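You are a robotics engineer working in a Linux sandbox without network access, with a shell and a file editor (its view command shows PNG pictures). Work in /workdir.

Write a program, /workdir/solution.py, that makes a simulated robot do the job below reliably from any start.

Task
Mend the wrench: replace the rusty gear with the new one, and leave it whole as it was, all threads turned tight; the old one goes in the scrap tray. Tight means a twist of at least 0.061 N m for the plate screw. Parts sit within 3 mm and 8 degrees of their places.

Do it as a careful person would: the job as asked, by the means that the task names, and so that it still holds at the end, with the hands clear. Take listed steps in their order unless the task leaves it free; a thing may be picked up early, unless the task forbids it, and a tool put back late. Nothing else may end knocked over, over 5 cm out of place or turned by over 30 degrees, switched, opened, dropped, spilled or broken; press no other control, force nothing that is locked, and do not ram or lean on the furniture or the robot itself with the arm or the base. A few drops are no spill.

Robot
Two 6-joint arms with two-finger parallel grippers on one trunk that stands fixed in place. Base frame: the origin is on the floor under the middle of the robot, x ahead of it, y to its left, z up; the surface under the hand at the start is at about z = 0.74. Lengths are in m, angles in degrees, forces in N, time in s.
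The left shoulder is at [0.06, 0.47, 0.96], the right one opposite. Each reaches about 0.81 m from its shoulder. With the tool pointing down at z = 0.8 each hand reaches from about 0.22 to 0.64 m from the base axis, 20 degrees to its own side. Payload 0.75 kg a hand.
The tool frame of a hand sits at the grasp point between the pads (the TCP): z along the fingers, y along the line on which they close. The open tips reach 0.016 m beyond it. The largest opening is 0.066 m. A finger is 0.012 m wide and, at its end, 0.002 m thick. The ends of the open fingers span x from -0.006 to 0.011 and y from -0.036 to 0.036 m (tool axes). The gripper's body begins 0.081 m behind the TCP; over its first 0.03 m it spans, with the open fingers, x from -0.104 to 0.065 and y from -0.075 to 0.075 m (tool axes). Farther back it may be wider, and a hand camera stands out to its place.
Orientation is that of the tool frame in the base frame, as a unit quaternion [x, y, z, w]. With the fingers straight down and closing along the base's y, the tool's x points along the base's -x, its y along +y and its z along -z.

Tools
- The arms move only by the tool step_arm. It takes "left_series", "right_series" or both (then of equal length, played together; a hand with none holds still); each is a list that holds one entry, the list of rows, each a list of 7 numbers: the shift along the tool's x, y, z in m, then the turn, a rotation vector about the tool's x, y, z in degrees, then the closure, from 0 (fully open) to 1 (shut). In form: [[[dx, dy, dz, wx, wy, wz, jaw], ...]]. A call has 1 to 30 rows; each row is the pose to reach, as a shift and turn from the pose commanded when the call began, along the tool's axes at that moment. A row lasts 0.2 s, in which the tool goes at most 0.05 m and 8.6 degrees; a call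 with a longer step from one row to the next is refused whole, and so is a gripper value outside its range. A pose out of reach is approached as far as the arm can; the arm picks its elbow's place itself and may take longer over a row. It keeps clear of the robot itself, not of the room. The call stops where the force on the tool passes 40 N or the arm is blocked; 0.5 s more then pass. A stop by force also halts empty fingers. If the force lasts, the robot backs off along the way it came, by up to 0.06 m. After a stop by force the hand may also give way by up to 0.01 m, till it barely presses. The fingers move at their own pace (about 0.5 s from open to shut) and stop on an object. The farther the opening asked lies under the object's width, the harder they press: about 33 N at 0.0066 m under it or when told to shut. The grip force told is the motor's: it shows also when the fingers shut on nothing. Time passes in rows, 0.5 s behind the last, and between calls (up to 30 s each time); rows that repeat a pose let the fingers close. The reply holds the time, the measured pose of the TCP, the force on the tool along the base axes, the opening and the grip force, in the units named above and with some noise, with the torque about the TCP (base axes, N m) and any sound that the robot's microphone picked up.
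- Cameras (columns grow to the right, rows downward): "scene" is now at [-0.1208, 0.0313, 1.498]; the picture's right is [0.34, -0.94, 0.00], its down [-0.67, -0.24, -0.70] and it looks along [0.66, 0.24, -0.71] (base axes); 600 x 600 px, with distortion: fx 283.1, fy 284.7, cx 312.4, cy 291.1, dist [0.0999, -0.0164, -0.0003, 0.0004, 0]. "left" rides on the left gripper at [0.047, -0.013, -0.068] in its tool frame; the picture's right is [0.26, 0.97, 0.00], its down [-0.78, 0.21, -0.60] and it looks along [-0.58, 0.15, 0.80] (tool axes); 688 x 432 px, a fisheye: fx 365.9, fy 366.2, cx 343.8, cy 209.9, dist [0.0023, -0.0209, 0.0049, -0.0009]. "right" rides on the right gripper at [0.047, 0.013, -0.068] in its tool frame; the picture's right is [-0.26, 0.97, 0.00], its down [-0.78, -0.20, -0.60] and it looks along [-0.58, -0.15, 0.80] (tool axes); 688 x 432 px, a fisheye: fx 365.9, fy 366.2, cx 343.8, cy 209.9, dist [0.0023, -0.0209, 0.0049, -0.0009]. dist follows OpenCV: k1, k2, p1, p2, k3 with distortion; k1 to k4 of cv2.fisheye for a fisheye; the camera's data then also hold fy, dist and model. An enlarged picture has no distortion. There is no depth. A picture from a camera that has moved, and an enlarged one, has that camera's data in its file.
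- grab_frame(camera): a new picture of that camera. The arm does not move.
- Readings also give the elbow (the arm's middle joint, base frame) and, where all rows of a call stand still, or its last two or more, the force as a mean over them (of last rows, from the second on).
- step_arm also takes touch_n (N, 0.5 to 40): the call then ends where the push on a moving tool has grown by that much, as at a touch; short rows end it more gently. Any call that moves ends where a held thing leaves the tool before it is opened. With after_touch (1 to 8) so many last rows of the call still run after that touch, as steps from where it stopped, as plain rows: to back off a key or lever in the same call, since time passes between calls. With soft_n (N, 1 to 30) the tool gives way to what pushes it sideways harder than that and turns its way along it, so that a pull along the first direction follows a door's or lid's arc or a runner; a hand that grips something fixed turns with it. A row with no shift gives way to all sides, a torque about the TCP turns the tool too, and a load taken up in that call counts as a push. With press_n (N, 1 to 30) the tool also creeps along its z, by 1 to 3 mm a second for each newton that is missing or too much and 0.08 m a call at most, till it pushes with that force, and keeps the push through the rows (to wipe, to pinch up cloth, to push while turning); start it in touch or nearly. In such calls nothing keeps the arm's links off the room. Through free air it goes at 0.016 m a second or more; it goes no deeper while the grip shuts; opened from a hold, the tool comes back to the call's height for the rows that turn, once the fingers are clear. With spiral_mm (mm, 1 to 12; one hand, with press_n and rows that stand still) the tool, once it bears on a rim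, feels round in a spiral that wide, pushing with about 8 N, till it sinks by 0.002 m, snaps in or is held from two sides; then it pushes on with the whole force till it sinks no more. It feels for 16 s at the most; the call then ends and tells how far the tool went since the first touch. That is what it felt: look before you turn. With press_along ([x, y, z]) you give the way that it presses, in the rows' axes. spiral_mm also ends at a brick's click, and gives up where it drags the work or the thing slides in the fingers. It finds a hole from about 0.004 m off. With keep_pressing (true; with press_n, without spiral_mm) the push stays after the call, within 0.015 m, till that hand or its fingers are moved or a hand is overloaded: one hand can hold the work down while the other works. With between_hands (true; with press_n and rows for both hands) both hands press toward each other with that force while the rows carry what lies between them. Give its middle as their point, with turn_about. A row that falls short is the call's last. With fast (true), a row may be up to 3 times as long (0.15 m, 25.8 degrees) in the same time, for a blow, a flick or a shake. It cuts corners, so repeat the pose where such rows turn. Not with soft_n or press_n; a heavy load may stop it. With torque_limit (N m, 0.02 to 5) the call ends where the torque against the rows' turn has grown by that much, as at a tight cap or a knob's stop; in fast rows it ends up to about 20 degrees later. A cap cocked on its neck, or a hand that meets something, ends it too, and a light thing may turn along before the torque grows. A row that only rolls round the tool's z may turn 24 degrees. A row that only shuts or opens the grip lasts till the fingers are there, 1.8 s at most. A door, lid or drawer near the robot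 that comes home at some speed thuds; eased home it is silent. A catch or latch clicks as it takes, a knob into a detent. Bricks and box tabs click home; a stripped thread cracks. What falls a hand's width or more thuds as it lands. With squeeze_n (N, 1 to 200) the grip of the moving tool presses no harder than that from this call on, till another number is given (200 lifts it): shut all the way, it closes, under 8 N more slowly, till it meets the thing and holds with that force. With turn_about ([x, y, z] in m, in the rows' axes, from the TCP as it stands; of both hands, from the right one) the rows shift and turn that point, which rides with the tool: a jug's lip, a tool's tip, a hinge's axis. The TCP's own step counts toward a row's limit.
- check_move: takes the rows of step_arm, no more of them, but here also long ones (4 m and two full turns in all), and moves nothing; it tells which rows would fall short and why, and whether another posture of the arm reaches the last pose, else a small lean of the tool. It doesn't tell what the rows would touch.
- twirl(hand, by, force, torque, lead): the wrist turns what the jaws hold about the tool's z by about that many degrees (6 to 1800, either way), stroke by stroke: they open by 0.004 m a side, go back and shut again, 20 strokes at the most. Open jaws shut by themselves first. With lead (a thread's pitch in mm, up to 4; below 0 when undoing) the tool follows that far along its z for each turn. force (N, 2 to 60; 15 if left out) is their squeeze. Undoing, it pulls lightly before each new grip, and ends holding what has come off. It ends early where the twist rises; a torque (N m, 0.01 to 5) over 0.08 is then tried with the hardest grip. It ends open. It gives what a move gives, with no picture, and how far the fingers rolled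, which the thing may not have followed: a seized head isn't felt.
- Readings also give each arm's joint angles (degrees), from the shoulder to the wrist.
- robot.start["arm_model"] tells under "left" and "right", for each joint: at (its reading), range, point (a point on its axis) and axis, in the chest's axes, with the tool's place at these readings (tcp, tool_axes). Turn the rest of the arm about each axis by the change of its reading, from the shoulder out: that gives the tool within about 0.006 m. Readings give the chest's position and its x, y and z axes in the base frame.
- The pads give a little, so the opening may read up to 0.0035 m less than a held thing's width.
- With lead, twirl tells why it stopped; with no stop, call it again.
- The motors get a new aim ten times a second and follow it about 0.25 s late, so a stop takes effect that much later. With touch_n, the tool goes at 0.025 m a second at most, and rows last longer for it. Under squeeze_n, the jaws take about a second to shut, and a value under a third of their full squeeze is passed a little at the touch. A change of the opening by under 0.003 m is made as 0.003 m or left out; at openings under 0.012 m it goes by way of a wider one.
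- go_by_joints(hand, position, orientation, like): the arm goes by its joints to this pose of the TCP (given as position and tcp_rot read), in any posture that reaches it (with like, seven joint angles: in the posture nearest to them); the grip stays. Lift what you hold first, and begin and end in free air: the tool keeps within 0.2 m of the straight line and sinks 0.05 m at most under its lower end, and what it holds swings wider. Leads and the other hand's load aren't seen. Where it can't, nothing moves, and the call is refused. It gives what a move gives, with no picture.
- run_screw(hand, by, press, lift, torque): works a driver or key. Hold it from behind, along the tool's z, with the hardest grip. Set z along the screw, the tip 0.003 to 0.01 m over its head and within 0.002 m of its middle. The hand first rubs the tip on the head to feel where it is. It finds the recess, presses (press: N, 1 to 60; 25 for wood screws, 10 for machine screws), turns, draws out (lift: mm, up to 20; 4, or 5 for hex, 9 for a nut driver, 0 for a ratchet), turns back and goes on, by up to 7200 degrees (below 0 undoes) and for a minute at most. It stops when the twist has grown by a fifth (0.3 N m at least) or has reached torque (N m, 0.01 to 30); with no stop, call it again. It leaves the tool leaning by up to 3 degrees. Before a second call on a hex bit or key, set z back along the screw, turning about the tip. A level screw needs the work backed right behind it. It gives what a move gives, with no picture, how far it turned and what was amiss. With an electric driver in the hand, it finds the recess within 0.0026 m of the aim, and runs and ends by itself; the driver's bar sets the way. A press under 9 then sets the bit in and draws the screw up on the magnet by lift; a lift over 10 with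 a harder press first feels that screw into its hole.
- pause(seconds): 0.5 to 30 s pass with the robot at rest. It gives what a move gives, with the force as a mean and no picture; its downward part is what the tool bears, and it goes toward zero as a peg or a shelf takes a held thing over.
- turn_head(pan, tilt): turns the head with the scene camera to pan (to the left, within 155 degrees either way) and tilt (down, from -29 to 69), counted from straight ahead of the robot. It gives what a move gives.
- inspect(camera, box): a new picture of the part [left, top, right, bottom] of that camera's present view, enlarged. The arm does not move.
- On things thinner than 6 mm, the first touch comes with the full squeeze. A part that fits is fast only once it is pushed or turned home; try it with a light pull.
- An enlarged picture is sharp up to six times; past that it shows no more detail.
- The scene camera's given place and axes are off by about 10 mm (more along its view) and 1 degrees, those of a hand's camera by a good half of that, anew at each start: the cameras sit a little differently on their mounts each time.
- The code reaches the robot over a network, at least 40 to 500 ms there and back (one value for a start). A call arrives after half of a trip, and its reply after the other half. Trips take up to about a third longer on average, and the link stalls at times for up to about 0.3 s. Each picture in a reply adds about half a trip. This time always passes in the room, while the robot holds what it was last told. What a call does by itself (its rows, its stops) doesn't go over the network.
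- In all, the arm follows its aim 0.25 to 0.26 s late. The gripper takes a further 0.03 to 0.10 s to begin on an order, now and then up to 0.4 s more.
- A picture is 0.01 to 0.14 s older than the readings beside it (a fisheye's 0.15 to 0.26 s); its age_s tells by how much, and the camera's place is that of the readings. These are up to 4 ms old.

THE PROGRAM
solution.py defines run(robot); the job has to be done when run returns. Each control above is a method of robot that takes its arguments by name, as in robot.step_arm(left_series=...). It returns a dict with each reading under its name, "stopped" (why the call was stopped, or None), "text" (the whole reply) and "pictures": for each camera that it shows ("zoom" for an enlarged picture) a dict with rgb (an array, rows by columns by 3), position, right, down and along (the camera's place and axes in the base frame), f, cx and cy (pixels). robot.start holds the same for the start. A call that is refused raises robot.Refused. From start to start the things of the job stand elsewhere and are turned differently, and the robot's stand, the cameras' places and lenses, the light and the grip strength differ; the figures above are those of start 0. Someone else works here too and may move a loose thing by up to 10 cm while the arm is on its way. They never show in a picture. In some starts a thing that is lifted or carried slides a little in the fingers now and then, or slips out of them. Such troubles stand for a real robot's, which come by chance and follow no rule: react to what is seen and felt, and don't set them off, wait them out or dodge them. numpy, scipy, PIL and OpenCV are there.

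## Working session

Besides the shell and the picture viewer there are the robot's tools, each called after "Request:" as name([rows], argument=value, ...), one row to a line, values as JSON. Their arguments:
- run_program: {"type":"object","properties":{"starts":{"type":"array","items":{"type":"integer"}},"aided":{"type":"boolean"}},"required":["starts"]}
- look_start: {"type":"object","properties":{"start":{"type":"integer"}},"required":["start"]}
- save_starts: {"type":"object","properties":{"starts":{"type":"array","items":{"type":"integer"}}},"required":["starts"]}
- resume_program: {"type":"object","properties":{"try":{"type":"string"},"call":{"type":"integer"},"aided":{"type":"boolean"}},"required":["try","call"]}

Start 0 reads:
t: 0.0
left_position: [0.3465, 0.2348, 1.0652]
left_tcp_rot: [0.001, 1.0, 0.007, -0.008]
left_contact_force: [0.1, 0.6, 0.5]
left_wrist_torque: [0.02, -0.01, 0.01]
left_width: 0.066
left_finger_force: 0.0
left_joint angles: [39.4, 3.1, 0.0, 85.3, 0.0, 92.9, 39.2]
left_elbow: [0.1179, 0.4222, 1.2558]
right_position: [0.342, -0.0812, 1.005]
right_tcp_rot: [-0.003, 1.0, -0.01, -0.007]
right_contact_force: [0.0, -0.1, -0.3]
right_wrist_torque: [-0.01, 0.0, 0.01]
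right_width: 0.066
right_finger_force: 0.0
right_joint angles: [54.0, 26.0, 0.0, 63.8, 0.0, 91.6, 53.7]
right_elbow: [0.1693, -0.32, 1.204]
chest position: [-0.0, 0.0001, 0.96]
chest axes: [[1.0, 0.0, 0.0], [0.0, 1.0, 0.0], [0.0, 0.0, 1.0]]
head pan, tilt: [19.9, 45.2]
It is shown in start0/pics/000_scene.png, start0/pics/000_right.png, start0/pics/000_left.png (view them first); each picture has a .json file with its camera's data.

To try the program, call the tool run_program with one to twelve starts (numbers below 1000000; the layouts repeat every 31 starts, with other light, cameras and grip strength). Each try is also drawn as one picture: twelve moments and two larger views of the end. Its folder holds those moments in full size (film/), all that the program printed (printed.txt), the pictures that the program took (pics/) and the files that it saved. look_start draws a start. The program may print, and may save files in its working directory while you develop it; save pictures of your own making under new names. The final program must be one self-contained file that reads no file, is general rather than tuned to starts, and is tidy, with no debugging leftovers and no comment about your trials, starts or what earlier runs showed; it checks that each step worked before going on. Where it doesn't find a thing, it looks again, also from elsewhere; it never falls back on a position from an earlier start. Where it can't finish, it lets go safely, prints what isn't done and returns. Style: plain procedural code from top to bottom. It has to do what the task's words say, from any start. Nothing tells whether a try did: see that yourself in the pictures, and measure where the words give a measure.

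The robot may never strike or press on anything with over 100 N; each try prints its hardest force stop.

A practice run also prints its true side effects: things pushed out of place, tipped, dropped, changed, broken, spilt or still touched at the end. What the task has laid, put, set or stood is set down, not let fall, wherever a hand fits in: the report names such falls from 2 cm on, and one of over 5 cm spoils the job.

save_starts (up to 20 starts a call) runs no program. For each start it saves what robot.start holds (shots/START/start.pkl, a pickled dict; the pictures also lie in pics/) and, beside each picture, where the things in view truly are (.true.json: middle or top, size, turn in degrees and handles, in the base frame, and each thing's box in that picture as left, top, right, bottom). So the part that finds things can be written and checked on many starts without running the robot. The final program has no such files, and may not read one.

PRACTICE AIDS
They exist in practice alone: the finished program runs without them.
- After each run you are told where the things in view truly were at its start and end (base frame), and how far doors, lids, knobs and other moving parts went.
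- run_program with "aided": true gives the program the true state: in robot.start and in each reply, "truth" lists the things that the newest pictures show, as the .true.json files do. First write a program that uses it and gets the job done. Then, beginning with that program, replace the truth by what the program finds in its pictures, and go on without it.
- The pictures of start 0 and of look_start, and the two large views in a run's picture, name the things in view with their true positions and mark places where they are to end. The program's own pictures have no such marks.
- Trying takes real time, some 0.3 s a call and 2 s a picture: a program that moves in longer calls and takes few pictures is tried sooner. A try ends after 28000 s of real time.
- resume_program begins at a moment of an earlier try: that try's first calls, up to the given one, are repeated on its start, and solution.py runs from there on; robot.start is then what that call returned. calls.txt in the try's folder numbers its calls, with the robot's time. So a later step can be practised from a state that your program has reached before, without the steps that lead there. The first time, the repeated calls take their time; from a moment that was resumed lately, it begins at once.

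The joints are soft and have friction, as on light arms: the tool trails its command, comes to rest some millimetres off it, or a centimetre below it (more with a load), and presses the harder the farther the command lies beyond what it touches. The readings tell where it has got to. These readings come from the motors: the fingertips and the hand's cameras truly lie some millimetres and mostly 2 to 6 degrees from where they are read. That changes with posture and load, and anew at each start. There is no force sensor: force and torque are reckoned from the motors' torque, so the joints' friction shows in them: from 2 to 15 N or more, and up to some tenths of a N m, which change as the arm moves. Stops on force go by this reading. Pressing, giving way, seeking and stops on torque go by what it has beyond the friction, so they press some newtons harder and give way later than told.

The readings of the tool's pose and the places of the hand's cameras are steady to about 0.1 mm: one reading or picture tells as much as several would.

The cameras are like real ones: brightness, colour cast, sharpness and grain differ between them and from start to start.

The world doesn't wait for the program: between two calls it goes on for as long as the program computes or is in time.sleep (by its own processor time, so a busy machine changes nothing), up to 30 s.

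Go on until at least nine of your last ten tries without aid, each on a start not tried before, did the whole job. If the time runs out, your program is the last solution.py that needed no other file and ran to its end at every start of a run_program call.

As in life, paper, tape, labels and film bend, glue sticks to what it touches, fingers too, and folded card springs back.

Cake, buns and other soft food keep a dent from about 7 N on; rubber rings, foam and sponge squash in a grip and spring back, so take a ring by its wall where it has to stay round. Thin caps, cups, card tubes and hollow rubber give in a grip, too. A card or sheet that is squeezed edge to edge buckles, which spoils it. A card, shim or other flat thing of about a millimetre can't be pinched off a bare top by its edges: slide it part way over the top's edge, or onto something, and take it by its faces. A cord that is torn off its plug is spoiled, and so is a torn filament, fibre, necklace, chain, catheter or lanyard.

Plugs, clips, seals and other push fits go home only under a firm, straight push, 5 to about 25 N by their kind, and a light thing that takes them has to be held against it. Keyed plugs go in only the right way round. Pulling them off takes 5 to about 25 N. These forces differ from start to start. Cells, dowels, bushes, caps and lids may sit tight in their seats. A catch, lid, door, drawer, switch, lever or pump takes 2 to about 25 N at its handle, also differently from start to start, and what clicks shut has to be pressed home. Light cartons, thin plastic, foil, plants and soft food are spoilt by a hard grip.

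```bash
cd /workdir; ls -laR . | head -50; for f in start0/pics/*.json; do echo $f; cat $f; echo; done; nproc; free -g; python3 -V
```

```text
.:
total 16
drwxr-xr-x  4 agent agent 4096 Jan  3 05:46 .
drwxr-xr-x 22 root  root  4096 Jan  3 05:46 ..
drwxr-xr-x  2 agent agent 4096 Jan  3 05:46 pics
drwxr-xr-x  3 agent agent 4096 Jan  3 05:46 start0

./pics:
total 8
drwxr-xr-x 2 agent agent 4096 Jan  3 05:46 .
drwxr-xr-x 4 agent agent 4096 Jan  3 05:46 ..

./start0:
total 12
drwxr-xr-x 3 agent agent 4096 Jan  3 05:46 .
drwxr-xr-x 4 agent agent 4096 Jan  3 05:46 ..
drwxr-xr-x 2 agent agent 4096 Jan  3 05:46 pics

./start0/pics:
total 1352
drwxr-xr-x 2 agent agent   4096 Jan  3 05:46 .
drwxr-xr-x 3 agent agent   4096 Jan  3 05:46 ..
-rw-r--r-- 1 agent agent    274 Jan  1  1970 000_left.json
-rw-r--r-- 1 agent agent 395027 Jan  1  1970 000_left.png
-rw-r--r-- 1 agent agent    278 Jan  1  1970 000_right.json
-rw-r--r-- 1 agent agent 427821 Jan  1  1970 000_right.png
-rw-r--r-- 1 agent agent    275 Jan  1  1970 000_scene.json
-rw-r--r-- 1 agent agent 536334 Jan  1  1970 000_scene.png
start0/pics/000_left.json
{"position": [0.2991, 0.2218, 1.135], "right": [-0.2532, 0.9672, 0.0191], "down": [0.7864, 0.1941, 0.5864], "along": [0.5634, 0.1635, -0.8099], "f": 365.9, "cx": 343.8, "cy": 209.9, "fy": 366.2, "dist": [0.0023, -0.0209, 0.0049, -0.0009], "model": "fisheye", "age_s": 0.197}
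start0/pics/000_right.json
{"position": [0.2961, -0.0691, 1.0727], "right": [0.2507, 0.9678, -0.0213], "down": [0.7855, -0.1905, 0.5888], "along": [0.5658, -0.1643, -0.8081], "f": 365.9, "cx": 343.8, "cy": 209.9, "fy": 366.2, "dist": [0.0023, -0.0209, 0.0049, -0.0009], "model": "fisheye", "age_s": 0.174}
start0/pics/000_scene.json
{"position": [-0.1208, 0.0313, 1.498], "right": [0.3411, -0.94, 0.0], "down": [-0.6672, -0.2421, -0.7045], "along": [0.6623, 0.2403, -0.7097], "f": 283.1, "cx": 312.4, "cy": 291.1, "fy": 284.7, "dist": [0.0999, -0.0164, -0.0003, 0.0004, 0], "model": "radial", "age_s": 0.115}
2
               total        used        free      shared  buff/cache   available
Mem:               3           0           3           0           0           3
Swap:              0           0           0
Python 3.13.15
```

View /workdir/start0/pics/000_scene.png

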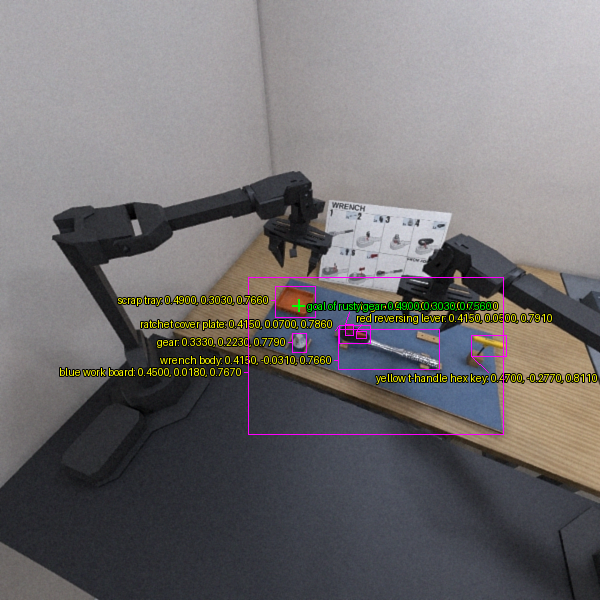

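View /workdir/start0/pics/000_right.png

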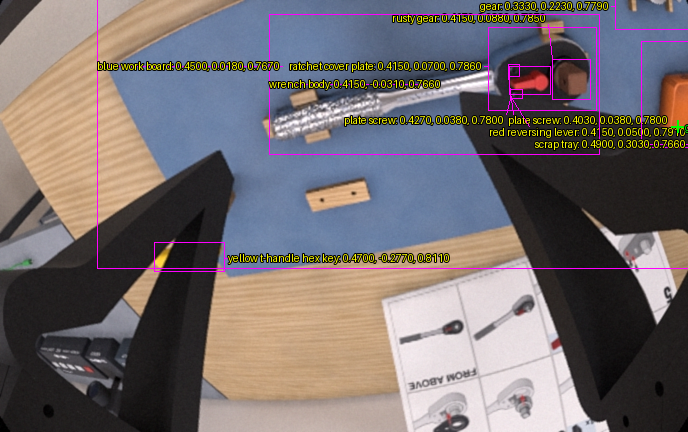

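View /workdir/start0/pics/000_left.png

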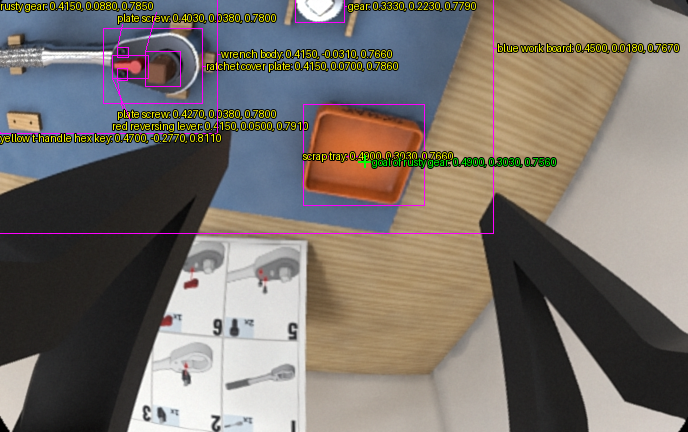

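Request:
save_starts(starts=[0,1,2,3,4,5,6,7,8,9,10,11])

```text
shots/0: start.pkl, pics/000_scene.true.json, pics/000_right.true.json, pics/000_left.true.json
shots/1: start.pkl, pics/000_scene.true.json, pics/000_right.true.json, pics/000_left.true.json
shots/2: start.pkl, pics/000_scene.true.json, pics/000_right.true.json, pics/000_left.true.json
shots/3: start.pkl, pics/000_scene.true.json, pics/000_right.true.json, pics/000_left.true.json
shots/4: start.pkl, pics/000_scene.true.json, pics/000_right.true.json, pics/000_left.true.json
shots/5: start.pkl, pics/000_scene.true.json, pics/000_right.true.json, pics/000_left.true.json
shots/6: start.pkl, pics/000_scene.true.json, pics/000_right.true.json, pics/000_left.true.json
shots/7: start.pkl, pics/000_scene.true.json, pics/000_right.true.json, pics/000_left.true.json
shots/8: start.pkl, pics/000_scene.true.json, pics/000_right.true.json, pics/000_left.true.json
shots/9: start.pkl, pics/000_scene.true.json, pics/000_right.true.json, pics/000_left.true.json
shots/10: start.pkl, pics/000_scene.true.json, pics/000_right.true.json, pics/000_left.true.json
shots/11: start.pkl, pics/000_scene.true.json, pics/000_right.true.json, pics/000_left.true.json
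```

```bash
cd /workdir; ls -R shots/0; for c in scene right left; do cat shots/0/pics/000_$c.true.json; echo; echo; done; python3 -c "
import pickle
d=pickle.load(open('shots/0/start.pkl','rb'))
for k,v in d.items():
    if k=='pictures':
        for c,p in v.items(): print(c,{a:(b if a!='rgb' else b.shape) for a,b in p.items()})
    else: print(k,repr(v))
"; pip list 2>/dev/null
```

```text
shots/0:
pics
start.pkl

shots/0/pics:
000_left.json
000_left.png
000_left.true.json
000_right.json
000_right.png
000_right.true.json
000_scene.json
000_scene.png
000_scene.true.json
{"time_s": 0.0, "things": [{"name": "gear", "centre": [0.333, 0.223, 0.779], "size": [0.043, 0.043, 0.055], "yaw": 147.0, "tilt": 0, "foot_top_z": [0.752, 0.807], "box": [292, 333, 306, 352]}, {"name": "ratchet cover plate", "centre": [0.415, 0.07, 0.786], "size": [0.096, 0.06, 0.012], "yaw": -90.0, "tilt": 0, "foot_top_z": [0.78, 0.792], "box": [339, 325, 370, 343]}, {"name": "plate screw", "centre": [0.403, 0.038, 0.78], "size": [0.008, 0.008, 0.017], "yaw": -90.0, "tilt": 0, "foot_top_z": [0.772, 0.789]}, {"name": "plate screw", "centre": [0.427, 0.038, 0.78], "size": [0.008, 0.008, 0.017], "yaw": -90.0, "tilt": 0, "foot_top_z": [0.772, 0.789]}, {"name": "red reversing lever", "centre": [0.415, 0.05, 0.791], "size": [0.032, 0.014, 0.013], "yaw": -90.0, "tilt": 0, "foot_top_z": [0.784, 0.797], "box": [356, 331, 366, 338]}, {"name": "rusty gear", "centre": [0.415, 0.088, 0.785], "size": [0.043, 0.043, 0.055], "yaw": -90.0, "tilt": 0, "foot_top_z": [0.758, 0.813], "box": [345, 324, 353, 335]}, {"name": "scrap tray", "top": [0.49, 0.303, 0.756], "size": [0.1, 0.086], "yaw": -90.0}, {"name": "wrench body", "centre": [0.415, -0.031, 0.766], "size": [0.302, 0.064, 0.028], "yaw": -90.0, "tilt": 0, "foot_top_z":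 [0.752, 0.78], "box": [338, 329, 439, 369]}, {"name": "yellow t-handle hex key", "centre": [0.47, -0.277, 0.811], "size": [0.076, 0.015, 0.111], "yaw": -90.0, "tilt": 0, "foot_top_z": [0.756, 0.867], "box": [471, 335, 506, 356]}, {"name": "blue work board", "centre": [0.45, 0.018, 0.767], "size": [0.72, 0.32, 0.054], "yaw": -90.0, "tilt": 0, "foot_top_z": [0.74, 0.794], "box": [248, 277, 503, 434]}, {"name": "scrap tray", "centre": [0.49, 0.303, 0.766], "size": [0.115, 0.1, 0.028], "yaw": -90.0, "tilt": 0, "foot_top_z": [0.752, 0.78], "box": [275, 286, 315, 317]}]}

{"time_s": 0.0, "things": [{"name": "gear", "centre": [0.333, 0.223, 0.779], "size": [0.043, 0.043, 0.055], "yaw": 147.0, "tilt": 0, "foot_top_z": [0.752, 0.807], "box": [615, -57, 699, 29]}, {"name": "ratchet cover plate", "centre": [0.415, 0.07, 0.786], "size": [0.096, 0.06, 0.012], "yaw": -90.0, "tilt": 0, "foot_top_z": [0.78, 0.792], "box": [488, 27, 596, 110]}, {"name": "plate screw", "centre": [0.403, 0.038, 0.78], "size": [0.008, 0.008, 0.017], "yaw": -90.0, "tilt": 0, "foot_top_z": [0.772, 0.789], "box": [508, 64, 519, 76]}, {"name": "plate screw", "centre": [0.427, 0.038, 0.78], "size": [0.008, 0.008, 0.017], "yaw": -90.0, "tilt": 0, "foot_top_z": [0.772, 0.789], "box": [510, 89, 522, 98]}, {"name": "red reversing lever", "centre": [0.415, 0.05, 0.791], "size": [0.032, 0.014, 0.013], "yaw": -90.0, "tilt": 0, "foot_top_z": [0.784, 0.797], "box": [509, 66, 550, 94]}, {"name": "rusty gear", "centre": [0.415, 0.088, 0.785], "size": [0.043, 0.043, 0.055], "yaw": -90.0, "tilt": 0, "foot_top_z": [0.758, 0.813], "box": [552, 59, 590, 99]}, {"name": "scrap tray", "top": [0.49, 0.303, 0.756], "size": [0.1, 0.086], "yaw": -90.0}, {"name": "wrench body", "centre": [0.415, -0.031, 0.766], "size": [0.302, 0.064,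 0.028], "yaw": -90.0, "tilt": 0, "foot_top_z": [0.752, 0.78], "box": [269, 14, 599, 154]}, {"name": "yellow t-handle hex key", "centre": [0.47, -0.277, 0.811], "size": [0.076, 0.015, 0.111], "yaw": -90.0, "tilt": 0, "foot_top_z": [0.756, 0.867], "box": [154, 242, 224, 271]}, {"name": "blue work board", "centre": [0.45, 0.018, 0.767], "size": [0.72, 0.32, 0.054], "yaw": -90.0, "tilt": 0, "foot_top_z": [0.74, 0.794], "box": [97, -131, 748, 268]}, {"name": "scrap tray", "centre": [0.49, 0.303, 0.766], "size": [0.115, 0.1, 0.028], "yaw": -90.0, "tilt": 0, "foot_top_z": [0.752, 0.78], "box": [641, 41, 736, 147]}]}

{"time_s": 0.0, "things": [{"name": "gear", "centre": [0.333, 0.223, 0.779], "size": [0.043, 0.043, 0.055], "yaw": 147.0, "tilt": 0, "foot_top_z": [0.752, 0.807], "box": [295, -23, 344, 22]}, {"name": "ratchet cover plate", "centre": [0.415, 0.07, 0.786], "size": [0.096, 0.06, 0.012], "yaw": -90.0, "tilt": 0, "foot_top_z": [0.78, 0.792], "box": [103, 28, 202, 103]}, {"name": "plate screw", "centre": [0.403, 0.038, 0.78], "size": [0.008, 0.008, 0.017], "yaw": -90.0, "tilt": 0, "foot_top_z": [0.772, 0.789], "box": [117, 47, 128, 57]}, {"name": "plate screw", "centre": [0.427, 0.038, 0.78], "size": [0.008, 0.008, 0.017], "yaw": -90.0, "tilt": 0, "foot_top_z": [0.772, 0.789], "box": [117, 68, 127, 80]}, {"name": "red reversing lever", "centre": [0.415, 0.05, 0.791], "size": [0.032, 0.014, 0.013], "yaw": -90.0, "tilt": 0, "foot_top_z": [0.784, 0.797], "box": [112, 55, 148, 78]}, {"name": "rusty gear", "centre": [0.415, 0.088, 0.785], "size": [0.043, 0.043, 0.055], "yaw": -90.0, "tilt": 0, "foot_top_z": [0.758, 0.813], "box": [145, 51, 180, 86]}, {"name": "scrap tray", "top": [0.49, 0.303, 0.756], "size": [0.1, 0.086], "yaw": -90.0}, {"name": "wrench body", "centre": [0.415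, -0.031, 0.766], "size": [0.302, 0.064, 0.028], "yaw": -90.0, "tilt": 0, "foot_top_z": [0.752, 0.78], "box": [-23, -20, 217, 133]}, {"name": "yellow t-handle hex key", "centre": [0.47, -0.277, 0.811], "size": [0.076, 0.015, 0.111], "yaw": -90.0, "tilt": 0, "foot_top_z": [0.756, 0.867], "box": [-53, 102, -45, 111]}, {"name": "blue work board", "centre": [0.45, 0.018, 0.767], "size": [0.72, 0.32, 0.054], "yaw": -90.0, "tilt": 0, "foot_top_z": [0.74, 0.794], "box": [-61, -136, 493, 233]}, {"name": "scrap tray", "centre": [0.49, 0.303, 0.766], "size": [0.115, 0.1, 0.028], "yaw": -90.0, "tilt": 0, "foot_top_z": [0.752, 0.78], "box": [303, 104, 424, 205]}]}

stopped None
text 't: 0.0\nleft_position: [0.3465, 0.2348, 1.0652]\nleft_tcp_rot: [0.001, 1.0, 0.007, -0.008]\nleft_contact_force: [0.1, 0.6, 0.5]\nleft_wrist_torque: [0.02, -0.01, 0.01]\nleft_width: 0.066\nleft_finger_force: 0.0\nleft_joint angles: [39.4, 3.1, 0.0, 85.3, 0.0, 92.9, 39.2]\nleft_elbow: [0.1179, 0.4222, 1.2558]\nright_position: [0.342, -0.0812, 1.005]\nright_tcp_rot: [-0.003, 1.0, -0.01, -0.007]\nright_contact_force: [0.0, -0.1, -0.3]\nright_wrist_torque: [-0.01, 0.0, 0.01]\nright_width: 0.066\nright_finger_force: 0.0\nright_joint angles: [54.0, 26.0, 0.0, 63.8, 0.0, 91.6, 53.7]\nright_elbow: [0.1693, -0.32, 1.204]\nchest position: [-0.0, 0.0001, 0.96]\nchest axes: [[1.0, 0.0, 0.0], [0.0, 1.0, 0.0], [0.0, 0.0, 1.0]]\nhead pan, tilt: [19.9, 45.2]'
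t 0.0
left_position [0.3465, 0.2348, 1.0652]
left_tcp_rot [0.001, 1.0, 0.007, -0.008]
left_contact_force [0.1, 0.6, 0.5]
left_wrist_torque [0.02, -0.01, 0.01]
left_width 0.066
left_finger_force 0.0
left_joint angles [39.4, 3.1, 0.0, 85.3, 0.0, 92.9, 39.2]
left_elbow [0.1179, 0.4222, 1.2558]
right_position [0.342, -0.0812, 1.005]
right_tcp_rot [-0.003, 1.0, -0.01, -0.007]
right_contact_force [0.0, -0.1, -0.3]
right_wrist_torque [-0.01, 0.0, 0.01]
right_width 0.066
right_finger_force 0.0
right_joint angles [54.0, 26.0, 0.0, 63.8, 0.0, 91.6, 53.7]
right_elbow [0.1693, -0.32, 1.204]
chest position [-0.0, 0.0001, 0.96]
chest axes [[1.0, 0.0, 0.0], [0.0, 1.0, 0.0], [0.0, 0.0, 1.0]]
head pan, tilt [19.9, 45.2]
scene {'position': array([-0.1208,  0.0313,  1.498 ]), 'right': array([ 0.3411, -0.94  ,  0.    ]), 'down': array([-0.6672, -0.2421, -0.7045]), 'along': array([ 0.6623,  0.2403, -0.7097]), 'f': 283.1, 'cx': 312.4, 'cy': 291.1, 'fy': 284.7, 'dist': array([ 0.0999, -0.0164, -0.0003,  0.0004,  0.    ]), 'model': 'radial', 'age_s': 0.115, 'rgb': (600, 600, 3)}
right {'position': array([ 0.2961, -0.0691,  1.0727]), 'right': array([ 0.2507,  0.9678, -0.0213]), 'down': array([ 0.7855, -0.1905,  0.5888]), 'along': array([ 0.5658, -0.1643, -0.8081]), 'f': 365.9, 'cx': 343.8, 'cy': 209.9, 'fy': 366.2, 'dist': array([ 0.0023, -0.0209,  0.0049, -0.0009]), 'model': 'fisheye', 'age_s': 0.174, 'rgb': (432, 688, 3)}
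left {'position': array([0.2991, 0.2218, 1.135 ]), 'right': array([-0.2532,  0.9672,  0.0191]), 'down': array([0.7864, 0.1941, 0.5864]), 'along': array([ 0.5634,  0.1635, -0.8099]), 'f': 365.9, 'cx': 343.8, 'cy': 209.9, 'fy': 366.2, 'dist': array([ 0.0023, -0.0209,  0.0049, -0.0009]), 'model': 'fisheye', 'age_s': 0.197, 'rgb': (432, 688, 3)}
arm_model {'left': {'at': [39.39, 3.05, 0.01, 85.3, -0.01, 92.92, 39.22], 'range': [[-175.0, 175.0], [-104.0, 70.0], [0.0, 0.0], [2.0, 178.0], [-175.0, 175.0], [-105.0, 126.0], [-175.0, 175.0]], 'point': [[0.06, 0.47, -0.0481], [0.06, 0.47, 0.0], [0.06, 0.47, 0.0], [0.1183, 0.4221, 0.2964], [0.2728, 0.2953, 0.3022], [0.3501, 0.2318, 0.305], [0.3483, 0.2333, 0.2003]], 'axis': [[0.0, 0.0, -1.0], [0.6346, 0.7729, 0.0], [0.0, 0.0, 0.0], [0.6346, 0.7729, 0.0], [-0.7725, 0.6343, -0.0288], [0.6346, 0.7729, 0.0002], [0.017, -0.0142, 0.9998]], 'slides': [False, False, False, False, False, False, False], 'tcp': [0.3467, 0.2347, 0.1053], 'tool_axes': [[-0.9999, 0.0021, 0.0162], [0.0023, 0.9999, 0.0142], [-0.0162, 0.0142, -0.9998]]}, 'right': {'at': [54.05, 26.01, 0.0, 63.77, 0.03, 91.62, 53.65], 'range': [[-175.0, 175.0], [-104.0, 70.0], [0.0, 0.0], [2.0, 178.0], [-175.0, 175.0], [-105.0, 126.0], [-175.0, 175.0]], 'point': [[0.06, -0.47, -0.048], [0.06, -0.47, 0.0], [0.06, -0.47, 0.0], [0.1687, -0.3202, 0.2435], [0.2861, -0.1583, 0.2443], [0.3448, -0.0773, 0.2447], [0.3433, -0.0794, 0.14]], 'axis': [[0.0, 0.0, 1.0], [-0.8095, 0.5871, 0.0], [0.0, 0.0, 0.0], [-0.8095, 0.5871, 0.0], [0.5871, 0.8095, 0.0039], [-0.8095, 0.5871, 0.0005], [-0.0147, -0.0194, -0.9997]], 'slides': [False, False, False, False, False, False, False], 'tcp': [0.3419, -0.0812, 0.045], 'tool_axes': [[-0.9999, -0.006, 0.014], [-0.0063, 0.9998, -0.0194], [-0.0139, -0.0194, -0.9997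]]}}
```

Request:
save_starts(starts=[12,13,14,15,16,17,18,19])

```text
shots/12: start.pkl, pics/000_scene.true.json, pics/000_right.true.json, pics/000_left.true.json
shots/13: start.pkl, pics/000_scene.true.json, pics/000_right.true.json, pics/000_left.true.json
shots/14: start.pkl, pics/000_scene.true.json, pics/000_right.true.json, pics/000_left.true.json
shots/15: start.pkl, pics/000_scene.true.json, pics/000_right.true.json, pics/000_left.true.json
shots/16: start.pkl, pics/000_scene.true.json, pics/000_right.true.json, pics/000_left.true.json
shots/17: start.pkl, pics/000_scene.true.json, pics/000_right.true.json, pics/000_left.true.json
shots/18: start.pkl, pics/000_scene.true.json, pics/000_right.true.json, pics/000_left.true.json
shots/19: start.pkl, pics/000_scene.true.json, pics/000_right.true.json, pics/000_left.true.json
```

```bash
cd /workdir; python3 -c "
import pickle,json,numpy as np
for s in range(20):
    d=pickle.load(open(f'shots/{s}/start.pkl','rb'))
    t=json.load(open(f'shots/{s}/pics/000_scene.true.json'))
    print(s,d['left_position'],d['right_position'],d['head pan, tilt'],d['chest position'],d['pictures']['scene']['position'], d['arm_model']['left']['point'][0])
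    for th in t['things']:
        if 'centre' in th: print('    ',th['name'],th['centre'],th['size'],th['yaw'],th['foot_top_z'])
"
python3 -c "
from PIL import Image
ims=[Image.open(f'/workdir/shots/{s}/pics/000_scene.png') for s in range(12)]
W=Image.new('RGB',(2400,1800))
for i,im in enumerate(ims): W.paste(im,((i%4)*600,(i//4)*600))
W.save('/workdir/pics/m.png')
import cv2,scipy,numpy;print(cv2.__version__,scipy.__version__,numpy.__version__)
"
```

```text
0 [0.3465, 0.2348, 1.0652] [0.342, -0.0812, 1.005] [19.9, 45.2] [-0.0, 0.0001, 0.96] [-0.1208  0.0313  1.498 ] [0.06, 0.47, -0.0481]
     gear [0.333, 0.223, 0.779] [0.043, 0.043, 0.055] 147.0 [0.752, 0.807]
     ratchet cover plate [0.415, 0.07, 0.786] [0.096, 0.06, 0.012] -90.0 [0.78, 0.792]
     plate screw [0.403, 0.038, 0.78] [0.008, 0.008, 0.017] -90.0 [0.772, 0.789]
     plate screw [0.427, 0.038, 0.78] [0.008, 0.008, 0.017] -90.0 [0.772, 0.789]
     red reversing lever [0.415, 0.05, 0.791] [0.032, 0.014, 0.013] -90.0 [0.784, 0.797]
     rusty gear [0.415, 0.088, 0.785] [0.043, 0.043, 0.055] -90.0 [0.758, 0.813]
     wrench body [0.415, -0.031, 0.766] [0.302, 0.064, 0.028] -90.0 [0.752, 0.78]
     yellow t-handle hex key [0.47, -0.277, 0.811] [0.076, 0.015, 0.111] -90.0 [0.756, 0.867]
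     blue work board [0.45, 0.018, 0.767] [0.72, 0.32, 0.054] -90.0 [0.74, 0.794]
     scrap tray [0.49, 0.303, 0.766] [0.115, 0.1, 0.028] -90.0 [0.752, 0.78]
1 [0.396, 0.2704, 1.0167] [0.3492, -0.0375, 0.9661] [14.3, 54.5] [0.0, -0.0, 0.9601] [-0.1282  0.02    1.4839] [0.06, 0.47, -0.048]
     gear [0.458, 0.058, 0.779] [0.043, 0.043, 0.055] 154.0 [0.752, 0.807]
     ratchet cover plate [0.365, 0.07, 0.786] [0.096, 0.06, 0.012] -90.0 [0.78, 0.792]
     plate screw [0.353, 0.038, 0.78] [0.008, 0.008, 0.017] -90.0 [0.772, 0.789]
     plate screw [0.377, 0.038, 0.78] [0.008, 0.008, 0.017] -90.0 [0.772, 0.789]
     red reversing lever [0.365, 0.05, 0.791] [0.032, 0.014, 0.013] -90.0 [0.784, 0.797]
     rusty gear [0.365, 0.088, 0.785] [0.043, 0.043, 0.055] -90.0 [0.758, 0.813]
     wrench body [0.365, -0.031, 0.766] [0.302, 0.064, 0.028] -90.0 [0.752, 0.78]
     blue work board [0.4, 0.018, 0.767] [0.72, 0.32, 0.054] -90.0 [0.74, 0.794]
     scrap tray [0.44, 0.303, 0.766] [0.115, 0.1, 0.028] -90.0 [0.752, 0.78]
     yellow t-handle hex key [0.42, -0.277, 0.811] [0.076, 0.015, 0.111] -90.0 [0.756, 0.867]
     wrench leaflet [0.74, 0.138, 0.873] [0.42, 0.193, 0.265] -96.0 [0.74, 1.005]
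2 [0.3023, 0.1854, 1.0939] [0.3465, -0.0576, 1.0025] [7.2, 57.8] [-0.0, -0.0, 0.9598] [-0.1306  0.0097  1.4793] [0.06, 0.47, -0.048]
     gear [0.368, 0.084, 0.779] [0.043, 0.043, 0.055] 55.0 [0.752, 0.807]
     ratchet cover plate [0.465, 0.07, 0.786] [0.096, 0.06, 0.012] -90.0 [0.78, 0.792]
     red reversing lever [0.465, 0.05, 0.791] [0.032, 0.014, 0.013] -90.0 [0.784, 0.797]
     rusty gear [0.465, 0.088, 0.785] [0.043, 0.043, 0.055] -90.0 [0.758, 0.813]
     wrench body [0.465, -0.031, 0.766] [0.302, 0.064, 0.028] -90.0 [0.752, 0.78]
     blue work board [0.5, 0.018, 0.767] [0.72, 0.32, 0.054] -90.0 [0.74, 0.794]
     yellow t-handle hex key [0.52, -0.277, 0.811] [0.076, 0.015, 0.111] -90.0 [0.756, 0.867]
     scrap tray [0.54, 0.303, 0.766] [0.115, 0.1, 0.028] -90.0 [0.752, 0.78]
3 [0.361, 0.2768, 1.0711] [0.3462, -0.0564, 0.9661] [23.8, 56.8] [-0.0001, -0.0001, 0.96] [-0.1352  0.0317  1.4808] [0.06, 0.47, -0.0481]
     gear [0.324, 0.042, 0.779] [0.043, 0.043, 0.055] 132.0 [0.752, 0.807]
     ratchet cover plate [0.415, 0.07, 0.786] [0.096, 0.06, 0.012] -90.0 [0.78, 0.792]
     plate screw [0.403, 0.038, 0.78] [0.008, 0.008, 0.017] -90.0 [0.772, 0.789]
     plate screw [0.427, 0.038, 0.78] [0.008, 0.008, 0.017] -90.0 [0.772, 0.789]
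     red reversing lever [0.415, 0.05, 0.791] [0.032, 0.014, 0.013] -90.0 [0.784, 0.797]
     rusty gear [0.415, 0.088, 0.785] [0.043, 0.043, 0.055] -90.0 [0.758, 0.813]
     wrench body [0.415, -0.031, 0.766] [0.302, 0.064, 0.028] -90.0 [0.752, 0.78]
     blue work board [0.45, 0.018, 0.767] [0.72, 0.32, 0.054] -90.0 [0.74, 0.794]
     yellow t-handle hex key [0.47, -0.277, 0.811] [0.076, 0.015, 0.111] -90.0 [0.756, 0.867]
     scrap tray [0.49, 0.303, 0.766] [0.115, 0.1, 0.028] -90.0 [0.752, 0.78]
     wrench leaflet [0.747, -0.021, 0.873] [0.42, 0.193, 0.265] -84.0 [0.74, 1.005]
4 [0.3044, 0.182, 1.0742] [0.2841, -0.0483, 1.0602] [17.7, 55.8] [0.0001, 0.0001, 0.9601] [-0.131   0.0242  1.4822] [0.06, 0.47, -0.0481]
     gear [0.552, 0.105, 0.779] [0.043, 0.043, 0.055] -72.0 [0.752, 0.807]
     ratchet cover plate [0.465, 0.07, 0.786] [0.096, 0.06, 0.012] -90.0 [0.78, 0.792]
     red reversing lever [0.465, 0.05, 0.791] [0.032, 0.014, 0.013] -90.0 [0.784, 0.797]
     rusty gear [0.465, 0.088, 0.785] [0.043, 0.043, 0.055] -90.0 [0.758, 0.813]
     wrench body [0.465, -0.031, 0.766] [0.302, 0.064, 0.028] -90.0 [0.752, 0.78]
     blue work board [0.5, 0.018, 0.767] [0.72, 0.32, 0.054] -90.0 [0.74, 0.794]
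     yellow t-handle hex key [0.52, -0.277, 0.811] [0.076, 0.015, 0.111] -90.0 [0.756, 0.867]
     scrap tray [0.54, 0.303, 0.766] [0.115, 0.1, 0.028] -90.0 [0.752, 0.78]
5 [0.3366, 0.2489, 1.0627] [0.3483, -0.0445, 0.9995] [3.9, 47.8] [-0.0002, 0.0, 0.9601] [-0.1181  0.0059  1.4939] [0.06, 0.47, -0.048]
     gear [0.388, 0.222, 0.779] [0.043, 0.043, 0.055] -143.0 [0.752, 0.807]
     ratchet cover plate [0.415, 0.07, 0.786] [0.096, 0.06, 0.012] -90.0 [0.78, 0.792]
     plate screw [0.403, 0.038, 0.78] [0.008, 0.008, 0.017] -90.0 [0.772, 0.789]
     plate screw [0.427, 0.038, 0.78] [0.008, 0.008, 0.017] -90.0 [0.772, 0.789]
     red reversing lever [0.415, 0.05, 0.791] [0.032, 0.014, 0.013] -90.0 [0.784, 0.797]
     rusty gear [0.415, 0.088, 0.785] [0.043, 0.043, 0.055] -90.0 [0.758, 0.813]
     wrench body [0.415, -0.031, 0.766] [0.302, 0.064, 0.028] -90.0 [0.752, 0.78]
     blue work board [0.45, 0.018, 0.767] [0.72, 0.32, 0.054] -90.0 [0.74, 0.794]
     yellow t-handle hex key [0.47, -0.277, 0.811] [0.076, 0.015, 0.111] -90.0 [0.756, 0.867]
     scrap tray [0.49, 0.303, 0.766] [0.115, 0.1, 0.028] -90.0 [0.752, 0.78]
6 [0.4182, 0.2289, 0.9956] [0.3448, -0.0662, 0.988] [14.5, 48.4] [0.0, -0.0, 0.9598] [-0.1214  0.0222  1.4929] [0.06, 0.47, -0.0481]
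     gear [0.543, 0.065, 0.779] [0.043, 0.043, 0.055] -179.0 [0.752, 0.807]
     ratchet cover plate [0.465, 0.07, 0.786] [0.096, 0.06, 0.012] -90.0 [0.78, 0.792]
     plate screw [0.453, 0.038, 0.78] [0.008, 0.008, 0.017] -90.0 [0.772, 0.789]
     plate screw [0.477, 0.038, 0.78] [0.008, 0.008, 0.017] -90.0 [0.772, 0.789]
     red reversing lever [0.465, 0.05, 0.791] [0.032, 0.014, 0.013] -90.0 [0.784, 0.797]
     rusty gear [0.465, 0.088, 0.785] [0.043, 0.043, 0.055] -90.0 [0.758, 0.813]
     wrench body [0.465, -0.031, 0.766] [0.302, 0.064, 0.028] -90.0 [0.752, 0.78]
     scrap tray [0.54, 0.303, 0.766] [0.115, 0.1, 0.028] -90.0 [0.752, 0.78]
     blue work board [0.5, 0.018, 0.767] [0.72, 0.32, 0.054] -90.0 [0.74, 0.794]
     yellow t-handle hex key [0.52, -0.277, 0.811] [0.076, 0.015, 0.111] -90.0 [0.756, 0.867]
7 [0.4078, 0.2898, 1.043] [0.3381, -0.098, 0.9884] [25.3, 52.1] [-0.0, -0.0, 0.9599] [-0.1308  0.036   1.4874] [0.06, 0.47, -0.0481]
     gear [0.517, 0.173, 0.779] [0.043, 0.043, 0.055] 28.0 [0.752, 0.807]
     ratchet cover plate [0.465, 0.07, 0.786] [0.096, 0.06, 0.012] -90.0 [0.78, 0.792]
     plate screw [0.453, 0.038, 0.78] [0.008, 0.008, 0.017] -90.0 [0.772, 0.789]
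     plate screw [0.477, 0.038, 0.78] [0.008, 0.008, 0.017] -90.0 [0.772, 0.789]
     red reversing lever [0.465, 0.05, 0.791] [0.032, 0.014, 0.013] -90.0 [0.784, 0.797]
     rusty gear [0.465, 0.088, 0.785] [0.043, 0.043, 0.055] -90.0 [0.758, 0.813]
     wrench body [0.465, -0.031, 0.766] [0.302, 0.064, 0.028] -90.0 [0.752, 0.78]
     yellow t-handle hex key [0.52, -0.277, 0.811] [0.076, 0.015, 0.111] -90.0 [0.756, 0.867]
     blue work board [0.5, 0.018, 0.767] [0.72, 0.32, 0.054] -90.0 [0.74, 0.794]
     scrap tray [0.54, 0.303, 0.766] [0.115, 0.1, 0.028] -90.0 [0.752, 0.78]
8 [0.3417, 0.2415, 1.0932] [0.3402, -0.0927, 1.021] [23.3, 65.7] [-0.0001, 0.0002, 0.96] [-0.1463  0.0262  1.4695] [0.06, 0.47, -0.0481]
     gear [0.277, 0.077, 0.779] [0.043, 0.043, 0.055] -113.0 [0.752, 0.807]
     ratchet cover plate [0.365, 0.07, 0.786] [0.096, 0.06, 0.012] -90.0 [0.78, 0.792]
     plate screw [0.353, 0.038, 0.78] [0.008, 0.008, 0.017] -90.0 [0.772, 0.789]
     plate screw [0.377, 0.038, 0.78] [0.008, 0.008, 0.017] -90.0 [0.772, 0.789]
     red reversing lever [0.365, 0.05, 0.791] [0.032, 0.014, 0.013] -90.0 [0.784, 0.797]
     rusty gear [0.365, 0.088, 0.785] [0.043, 0.043, 0.055] -90.0 [0.758, 0.813]
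     yellow t-handle hex key [0.42, -0.277, 0.811] [0.076, 0.015, 0.111] -90.0 [0.756, 0.867]
     wrench body [0.365, -0.031, 0.766] [0.302, 0.064, 0.028] -90.0 [0.752, 0.78]
     blue work board [0.4, 0.018, 0.767] [0.72, 0.32, 0.054] -90.0 [0.74, 0.794]
     scrap tray [0.44, 0.303, 0.766] [0.115, 0.1, 0.028] -90.0 [0.752, 0.78]
9 [0.3716, 0.2926, 1.0239] [0.3407, -0.0859, 0.9951] [2.0, 61.6] [0.0001, 0.0, 0.9599] [-0.1351  0.0026  1.4744] [0.06, 0.47, -0.048]
     gear [0.327, 0.16, 0.779] [0.043, 0.043, 0.055] -102.0 [0.752, 0.807]
     ratchet cover plate [0.415, 0.07, 0.786] [0.096, 0.06, 0.012] -90.0 [0.78, 0.792]
     plate screw [0.403, 0.038, 0.78] [0.008, 0.008, 0.017] -90.0 [0.772, 0.789]
     plate screw [0.427, 0.038, 0.78] [0.008, 0.008, 0.017] -90.0 [0.772, 0.789]
     red reversing lever [0.415, 0.05, 0.791] [0.032, 0.014, 0.013] -90.0 [0.784, 0.797]
     rusty gear [0.415, 0.088, 0.785] [0.043, 0.043, 0.055] -90.0 [0.758, 0.813]
     wrench body [0.415, -0.031, 0.766] [0.302, 0.064, 0.028] -90.0 [0.752, 0.78]
     yellow t-handle hex key [0.47, -0.277, 0.811] [0.076, 0.015, 0.111] -90.0 [0.756, 0.867]
     blue work board [0.45, 0.018, 0.767] [0.72, 0.32, 0.054] -90.0 [0.74, 0.794]
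     scrap tray [0.49, 0.303, 0.766] [0.115, 0.1, 0.028] -90.0 [0.752, 0.78]
10 [0.3503, 0.2282, 1.034] [0.2807, -0.0656, 1.055] [22.7, 44.2] [-0.0001, 0.0001, 0.96] [-0.1215  0.0358  1.4996] [0.06, 0.47, -0.0481]
     gear [0.551, 0.071, 0.779] [0.043, 0.043, 0.055] 65.0 [0.752, 0.807]
     ratchet cover plate [0.465, 0.07, 0.786] [0.096, 0.06, 0.012] -90.0 [0.78, 0.792]
     plate screw [0.453, 0.038, 0.78] [0.008, 0.008, 0.017] -90.0 [0.772, 0.789]
     red reversing lever [0.465, 0.05, 0.791] [0.032, 0.014, 0.013] -90.0 [0.784, 0.797]
     rusty gear [0.465, 0.088, 0.785] [0.043, 0.043, 0.055] -90.0 [0.758, 0.813]
     scrap tray [0.54, 0.303, 0.766] [0.115, 0.1, 0.028] -90.0 [0.752, 0.78]
     wrench body [0.465, -0.031, 0.766] [0.302, 0.064, 0.028] -90.0 [0.752, 0.78]
     yellow t-handle hex key [0.52, -0.277, 0.811] [0.076, 0.015, 0.111] -90.0 [0.756, 0.867]
     blue work board [0.5, 0.018, 0.767] [0.72, 0.32, 0.054] -90.0 [0.74, 0.794]
11 [0.3538, 0.2839, 0.9976] [0.2851, -0.0384, 1.0511] [5.9, 60.3] [0.0001, -0.0001, 0.96] [-0.1336  0.0076  1.4761] [0.06, 0.47, -0.048]
     gear [0.329, 0.141, 0.779] [0.043, 0.043, 0.055] -127.0 [0.752, 0.807]
     ratchet cover plate [0.415, 0.07, 0.786] [0.096, 0.06, 0.012] -90.0 [0.78, 0.792]
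     plate screw [0.403, 0.038, 0.78] [0.008, 0.008, 0.017] -90.0 [0.772, 0.789]
     plate screw [0.427, 0.038, 0.78] [0.008, 0.008, 0.017] -90.0 [0.772, 0.789]
     red reversing lever [0.415, 0.05, 0.791] [0.032, 0.014, 0.013] -90.0 [0.784, 0.797]
     rusty gear [0.415, 0.088, 0.785] [0.043, 0.043, 0.055] -90.0 [0.758, 0.813]
     scrap tray [0.49, 0.303, 0.766] [0.115, 0.1, 0.028] -90.0 [0.752, 0.78]
     wrench body [0.415, -0.031, 0.766] [0.302, 0.064, 0.028] -90.0 [0.752, 0.78]
     blue work board [0.45, 0.018, 0.767] [0.72, 0.32, 0.054] -90.0 [0.74, 0.794]
     yellow t-handle hex key [0.47, -0.277, 0.811] [0.076, 0.015, 0.111] -90.0 [0.756, 0.867]
12 [0.34, 0.2441, 1.0888] [0.3488, -0.0412, 1.0217] [4.2, 44.9] [0.0001, -0.0, 0.96] [-0.1151  0.0067  1.4986] [0.06, 0.47, -0.048]
     gear [0.506, 0.095, 0.779] [0.043, 0.043, 0.055] 12.0 [0.752, 0.807]
     ratchet cover plate [0.415, 0.07, 0.786] [0.096, 0.06, 0.012] -90.0 [0.78, 0.792]
     plate screw [0.403, 0.038, 0.78] [0.008, 0.008, 0.017] -90.0 [0.772, 0.789]
     plate screw [0.427, 0.038, 0.78] [0.008, 0.008, 0.017] -90.0 [0.772, 0.789]
     red reversing lever [0.415, 0.05, 0.791] [0.032, 0.014, 0.013] -90.0 [0.784, 0.797]
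     rusty gear [0.415, 0.088, 0.785] [0.043, 0.043, 0.055] -90.0 [0.758, 0.813]
     wrench body [0.415, -0.031, 0.766] [0.302, 0.064, 0.028] -90.0 [0.752, 0.78]
     blue work board [0.45, 0.018, 0.767] [0.72, 0.32, 0.054] -90.0 [0.74, 0.794]
     yellow t-handle hex key [0.47, -0.277, 0.811] [0.076, 0.015, 0.111] -90.0 [0.756, 0.867]
     scrap tray [0.49, 0.303, 0.766] [0.115, 0.1, 0.028] -90.0 [0.752, 0.78]
     wrench leaflet [0.737, 0.013, 0.873] [0.42, 0.193, 0.265] -89.0 [0.74, 1.005]
13 [0.3428, 0.2386, 1.0106] [0.2847, -0.0394, 1.0507] [14.5, 57.0] [0.0002, 0.0, 0.9602] [-0.1313  0.0195  1.4805] [0.06, 0.47, -0.0481]
     gear [0.387, 0.147, 0.779] [0.043, 0.043, 0.055] -130.0 [0.752, 0.807]
     ratchet cover plate [0.465, 0.07, 0.786] [0.096, 0.06, 0.012] -90.0 [0.78, 0.792]
     plate screw [0.453, 0.038, 0.78] [0.008, 0.008, 0.017] -90.0 [0.772, 0.789]
     plate screw [0.477, 0.038, 0.78] [0.008, 0.008, 0.017] -90.0 [0.772, 0.789]
     red reversing lever [0.465, 0.05, 0.791] [0.032, 0.014, 0.013] -90.0 [0.784, 0.797]
     rusty gear [0.465, 0.088, 0.785] [0.043, 0.043, 0.055] -90.0 [0.758, 0.813]
     scrap tray [0.54, 0.303, 0.766] [0.115, 0.1, 0.028] -90.0 [0.752, 0.78]
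     wrench body [0.465, -0.031, 0.766] [0.302, 0.064, 0.028] -90.0 [0.752, 0.78]
     blue work board [0.5, 0.018, 0.767] [0.72, 0.32, 0.054] -90.0 [0.74, 0.794]
     yellow t-handle hex key [0.52, -0.277, 0.811] [0.076, 0.015, 0.111] -90.0 [0.756, 0.867]
14 [0.3049, 0.1799, 1.0934] [0.345, -0.0664, 0.9661] [-1.2, 58.2] [-0.0, -0.0002, 0.9601] [-0.1305 -0.0016  1.4788] [0.06, 0.47, -0.048]
     gear [0.323, 0.143, 0.779] [0.043, 0.043, 0.055] 152.0 [0.752, 0.807]
     ratchet cover plate [0.415, 0.07, 0.786] [0.096, 0.06, 0.012] -90.0 [0.78, 0.792]
     plate screw [0.403, 0.038, 0.78] [0.008, 0.008, 0.017] -90.0 [0.772, 0.789]
     red reversing lever [0.415, 0.05, 0.791] [0.032, 0.014, 0.013] -90.0 [0.784, 0.797]
     rusty gear [0.415, 0.088, 0.785] [0.043, 0.043, 0.055] -90.0 [0.758, 0.813]
     wrench body [0.415, -0.031, 0.766] [0.302, 0.064, 0.028] -90.0 [0.752, 0.78]
     blue work board [0.45, 0.018, 0.767] [0.72, 0.32, 0.054] -90.0 [0.74, 0.794]
     yellow t-handle hex key [0.47, -0.277, 0.811] [0.076, 0.015, 0.111] -90.0 [0.756, 0.867]
     scrap tray [0.479, 0.277, 0.766] [0.115, 0.1, 0.028] 90.0 [0.752, 0.78]
     wrench leaflet [0.771, 0.012, 0.873] [0.42, 0.193, 0.265] -79.0 [0.74, 1.005]
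15 [0.3761, 0.2344, 1.052] [0.284, -0.0461, 1.0577] [7.5, 40.7] [-0.0001, -0.0001, 0.9601] [-0.1119  0.0125  1.5054] [0.06, 0.47, -0.048]
     gear [0.505, 0.048, 0.779] [0.043, 0.043, 0.055] 18.0 [0.752, 0.807]
     ratchet cover plate [0.415, 0.07, 0.786] [0.096, 0.06, 0.012] -90.0 [0.78, 0.792]
     plate screw [0.403, 0.038, 0.78] [0.008, 0.008, 0.017] -90.0 [0.772, 0.789]
     plate screw [0.427, 0.038, 0.78] [0.008, 0.008, 0.017] -90.0 [0.772, 0.789]
     red reversing lever [0.415, 0.05, 0.791] [0.032, 0.014, 0.013] -90.0 [0.784, 0.797]
     rusty gear [0.415, 0.088, 0.785] [0.043, 0.043, 0.055] -90.0 [0.758, 0.813]
     scrap tray [0.49, 0.303, 0.766] [0.115, 0.1, 0.028] -90.0 [0.752, 0.78]
     wrench body [0.415, -0.031, 0.766] [0.302, 0.064, 0.028] -90.0 [0.752, 0.78]
     yellow t-handle hex key [0.47, -0.277, 0.811] [0.076, 0.015, 0.111] -90.0 [0.756, 0.867]
     blue work board [0.45, 0.018, 0.767] [0.72, 0.32, 0.054] -90.0 [0.74, 0.794]
16 [0.4399, 0.3536, 1.0462] [0.3485, -0.0469, 1.0137] [11.5, 44.8] [0.0001, 0.0, 0.96] [-0.1167  0.0183  1.4987] [0.06, 0.47, -0.0481]
     gear [0.307, 0.082, 0.779] [0.043, 0.043, 0.055] 160.0 [0.752, 0.807]
     ratchet cover plate [0.415, 0.07, 0.786] [0.096, 0.06, 0.012] -90.0 [0.78, 0.792]
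     plate screw [0.403, 0.038, 0.78] [0.008, 0.008, 0.017] -90.0 [0.772, 0.789]
     plate screw [0.427, 0.038, 0.78] [0.008, 0.008, 0.017] -90.0 [0.772, 0.789]
     red reversing lever [0.415, 0.05, 0.791] [0.032, 0.014, 0.013] -90.0 [0.784, 0.797]
     rusty gear [0.415, 0.088, 0.785] [0.043, 0.043, 0.055] -90.0 [0.758, 0.813]
     wrench body [0.415, -0.031, 0.766] [0.302, 0.064, 0.028] -90.0 [0.752, 0.78]
     blue work board [0.45, 0.018, 0.767] [0.72, 0.32, 0.054] -90.0 [0.74, 0.794]
     scrap tray [0.49, 0.303, 0.766] [0.115, 0.1, 0.028] -90.0 [0.752, 0.78]
     yellow t-handle hex key [0.47, -0.277, 0.811] [0.076, 0.015, 0.111] -90.0 [0.756, 0.867]
17 [0.341, 0.2427, 1.0691] [0.3476, -0.0483, 0.967] [22.2, 56.0] [0.0001, -0.0001, 0.9599] [-0.1334  0.0301  1.4819] [0.06, 0.47, -0.0481]
     gear [0.345, 0.226, 0.779] [0.043, 0.043, 0.055] 7.0 [0.752, 0.807]
     ratchet cover plate [0.415, 0.07, 0.786] [0.096, 0.06, 0.012] -90.0 [0.78, 0.792]
     plate screw [0.403, 0.038, 0.78] [0.008, 0.008, 0.017] -90.0 [0.772, 0.789]
     plate screw [0.427, 0.038, 0.78] [0.008, 0.008, 0.017] -90.0 [0.772, 0.789]
     red reversing lever [0.415, 0.05, 0.791] [0.032, 0.014, 0.013] -90.0 [0.784, 0.797]
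     rusty gear [0.415, 0.088, 0.785] [0.043, 0.043, 0.055] -90.0 [0.758, 0.813]
     wrench body [0.415, -0.031, 0.766] [0.302, 0.064, 0.028] -90.0 [0.752, 0.78]
     blue work board [0.45, 0.018, 0.767] [0.72, 0.32, 0.054] -90.0 [0.74, 0.794]
     yellow t-handle hex key [0.47, -0.277, 0.811] [0.076, 0.015, 0.111] -90.0 [0.756, 0.867]
     scrap tray [0.49, 0.303, 0.766] [0.115, 0.1, 0.028] -90.0 [0.752, 0.78]
     wrench leaflet [0.745, 0.017, 0.873] [0.42, 0.193, 0.265] -90.0 [0.74, 1.005]
18 [0.3393, 0.2454, 1.0731] [0.2831, -0.0532, 1.0526] [16.8, 45.3] [-0.0, 0.0001, 0.96] [-0.1192  0.0265  1.4979] [0.06, 0.47, -0.0481]
     gear [0.373, 0.175, 0.779] [0.043, 0.043, 0.055] -180.0 [0.752, 0.807]
     ratchet cover plate [0.415, 0.07, 0.786] [0.096, 0.06, 0.012] -90.0 [0.78, 0.792]
     plate screw [0.403, 0.038, 0.78] [0.008, 0.008, 0.017] -90.0 [0.772, 0.789]
     plate screw [0.427, 0.038, 0.78] [0.008, 0.008, 0.017] -90.0 [0.772, 0.789]
     red reversing lever [0.415, 0.05, 0.791] [0.032, 0.014, 0.013] -90.0 [0.784, 0.797]
     rusty gear [0.415, 0.088, 0.785] [0.043, 0.043, 0.055] -90.0 [0.758, 0.813]
     wrench body [0.415, -0.031, 0.766] [0.302, 0.064, 0.028] -90.0 [0.752, 0.78]
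     yellow t-handle hex key [0.47, -0.277, 0.811] [0.076, 0.015, 0.111] -90.0 [0.756, 0.867]
     scrap tray [0.49, 0.303, 0.766] [0.115, 0.1, 0.028] -90.0 [0.752, 0.78]
     blue work board [0.45, 0.018, 0.767] [0.72, 0.32, 0.054] -90.0 [0.74, 0.794]
19 [0.3548, 0.221, 0.9924] [0.3378, -0.1002, 0.9924] [4.4, 58.3] [-0.0001, 0.0001, 0.9599] [-0.1307  0.0059  1.4787] [0.06, 0.47, -0.048]
     gear [0.307, 0.048, 0.779] [0.043, 0.043, 0.055] 114.0 [0.752, 0.807]
     ratchet cover plate [0.415, 0.07, 0.786] [0.096, 0.06, 0.012] -90.0 [0.78, 0.792]
     plate screw [0.403, 0.038, 0.78] [0.008, 0.008, 0.017] -90.0 [0.772, 0.789]
     plate screw [0.427, 0.038, 0.78] [0.008, 0.008, 0.017] -90.0 [0.772, 0.789]
     red reversing lever [0.415, 0.05, 0.791] [0.032, 0.014, 0.013] -90.0 [0.784, 0.797]
     rusty gear [0.415, 0.088, 0.785] [0.043, 0.043, 0.055] -90.0 [0.758, 0.813]
     wrench body [0.415, -0.031, 0.766] [0.302, 0.064, 0.028] -90.0 [0.752, 0.78]
     yellow t-handle hex key [0.47, -0.277, 0.811] [0.076, 0.015, 0.111] -90.0 [0.756, 0.867]
     scrap tray [0.49, 0.303, 0.766] [0.115, 0.1, 0.028] -90.0 [0.752, 0.78]
     blue work board [0.45, 0.018, 0.767] [0.72, 0.32, 0.054] -90.0 [0.74, 0.794]
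4.12.0 1.16.1 2.3.5
```

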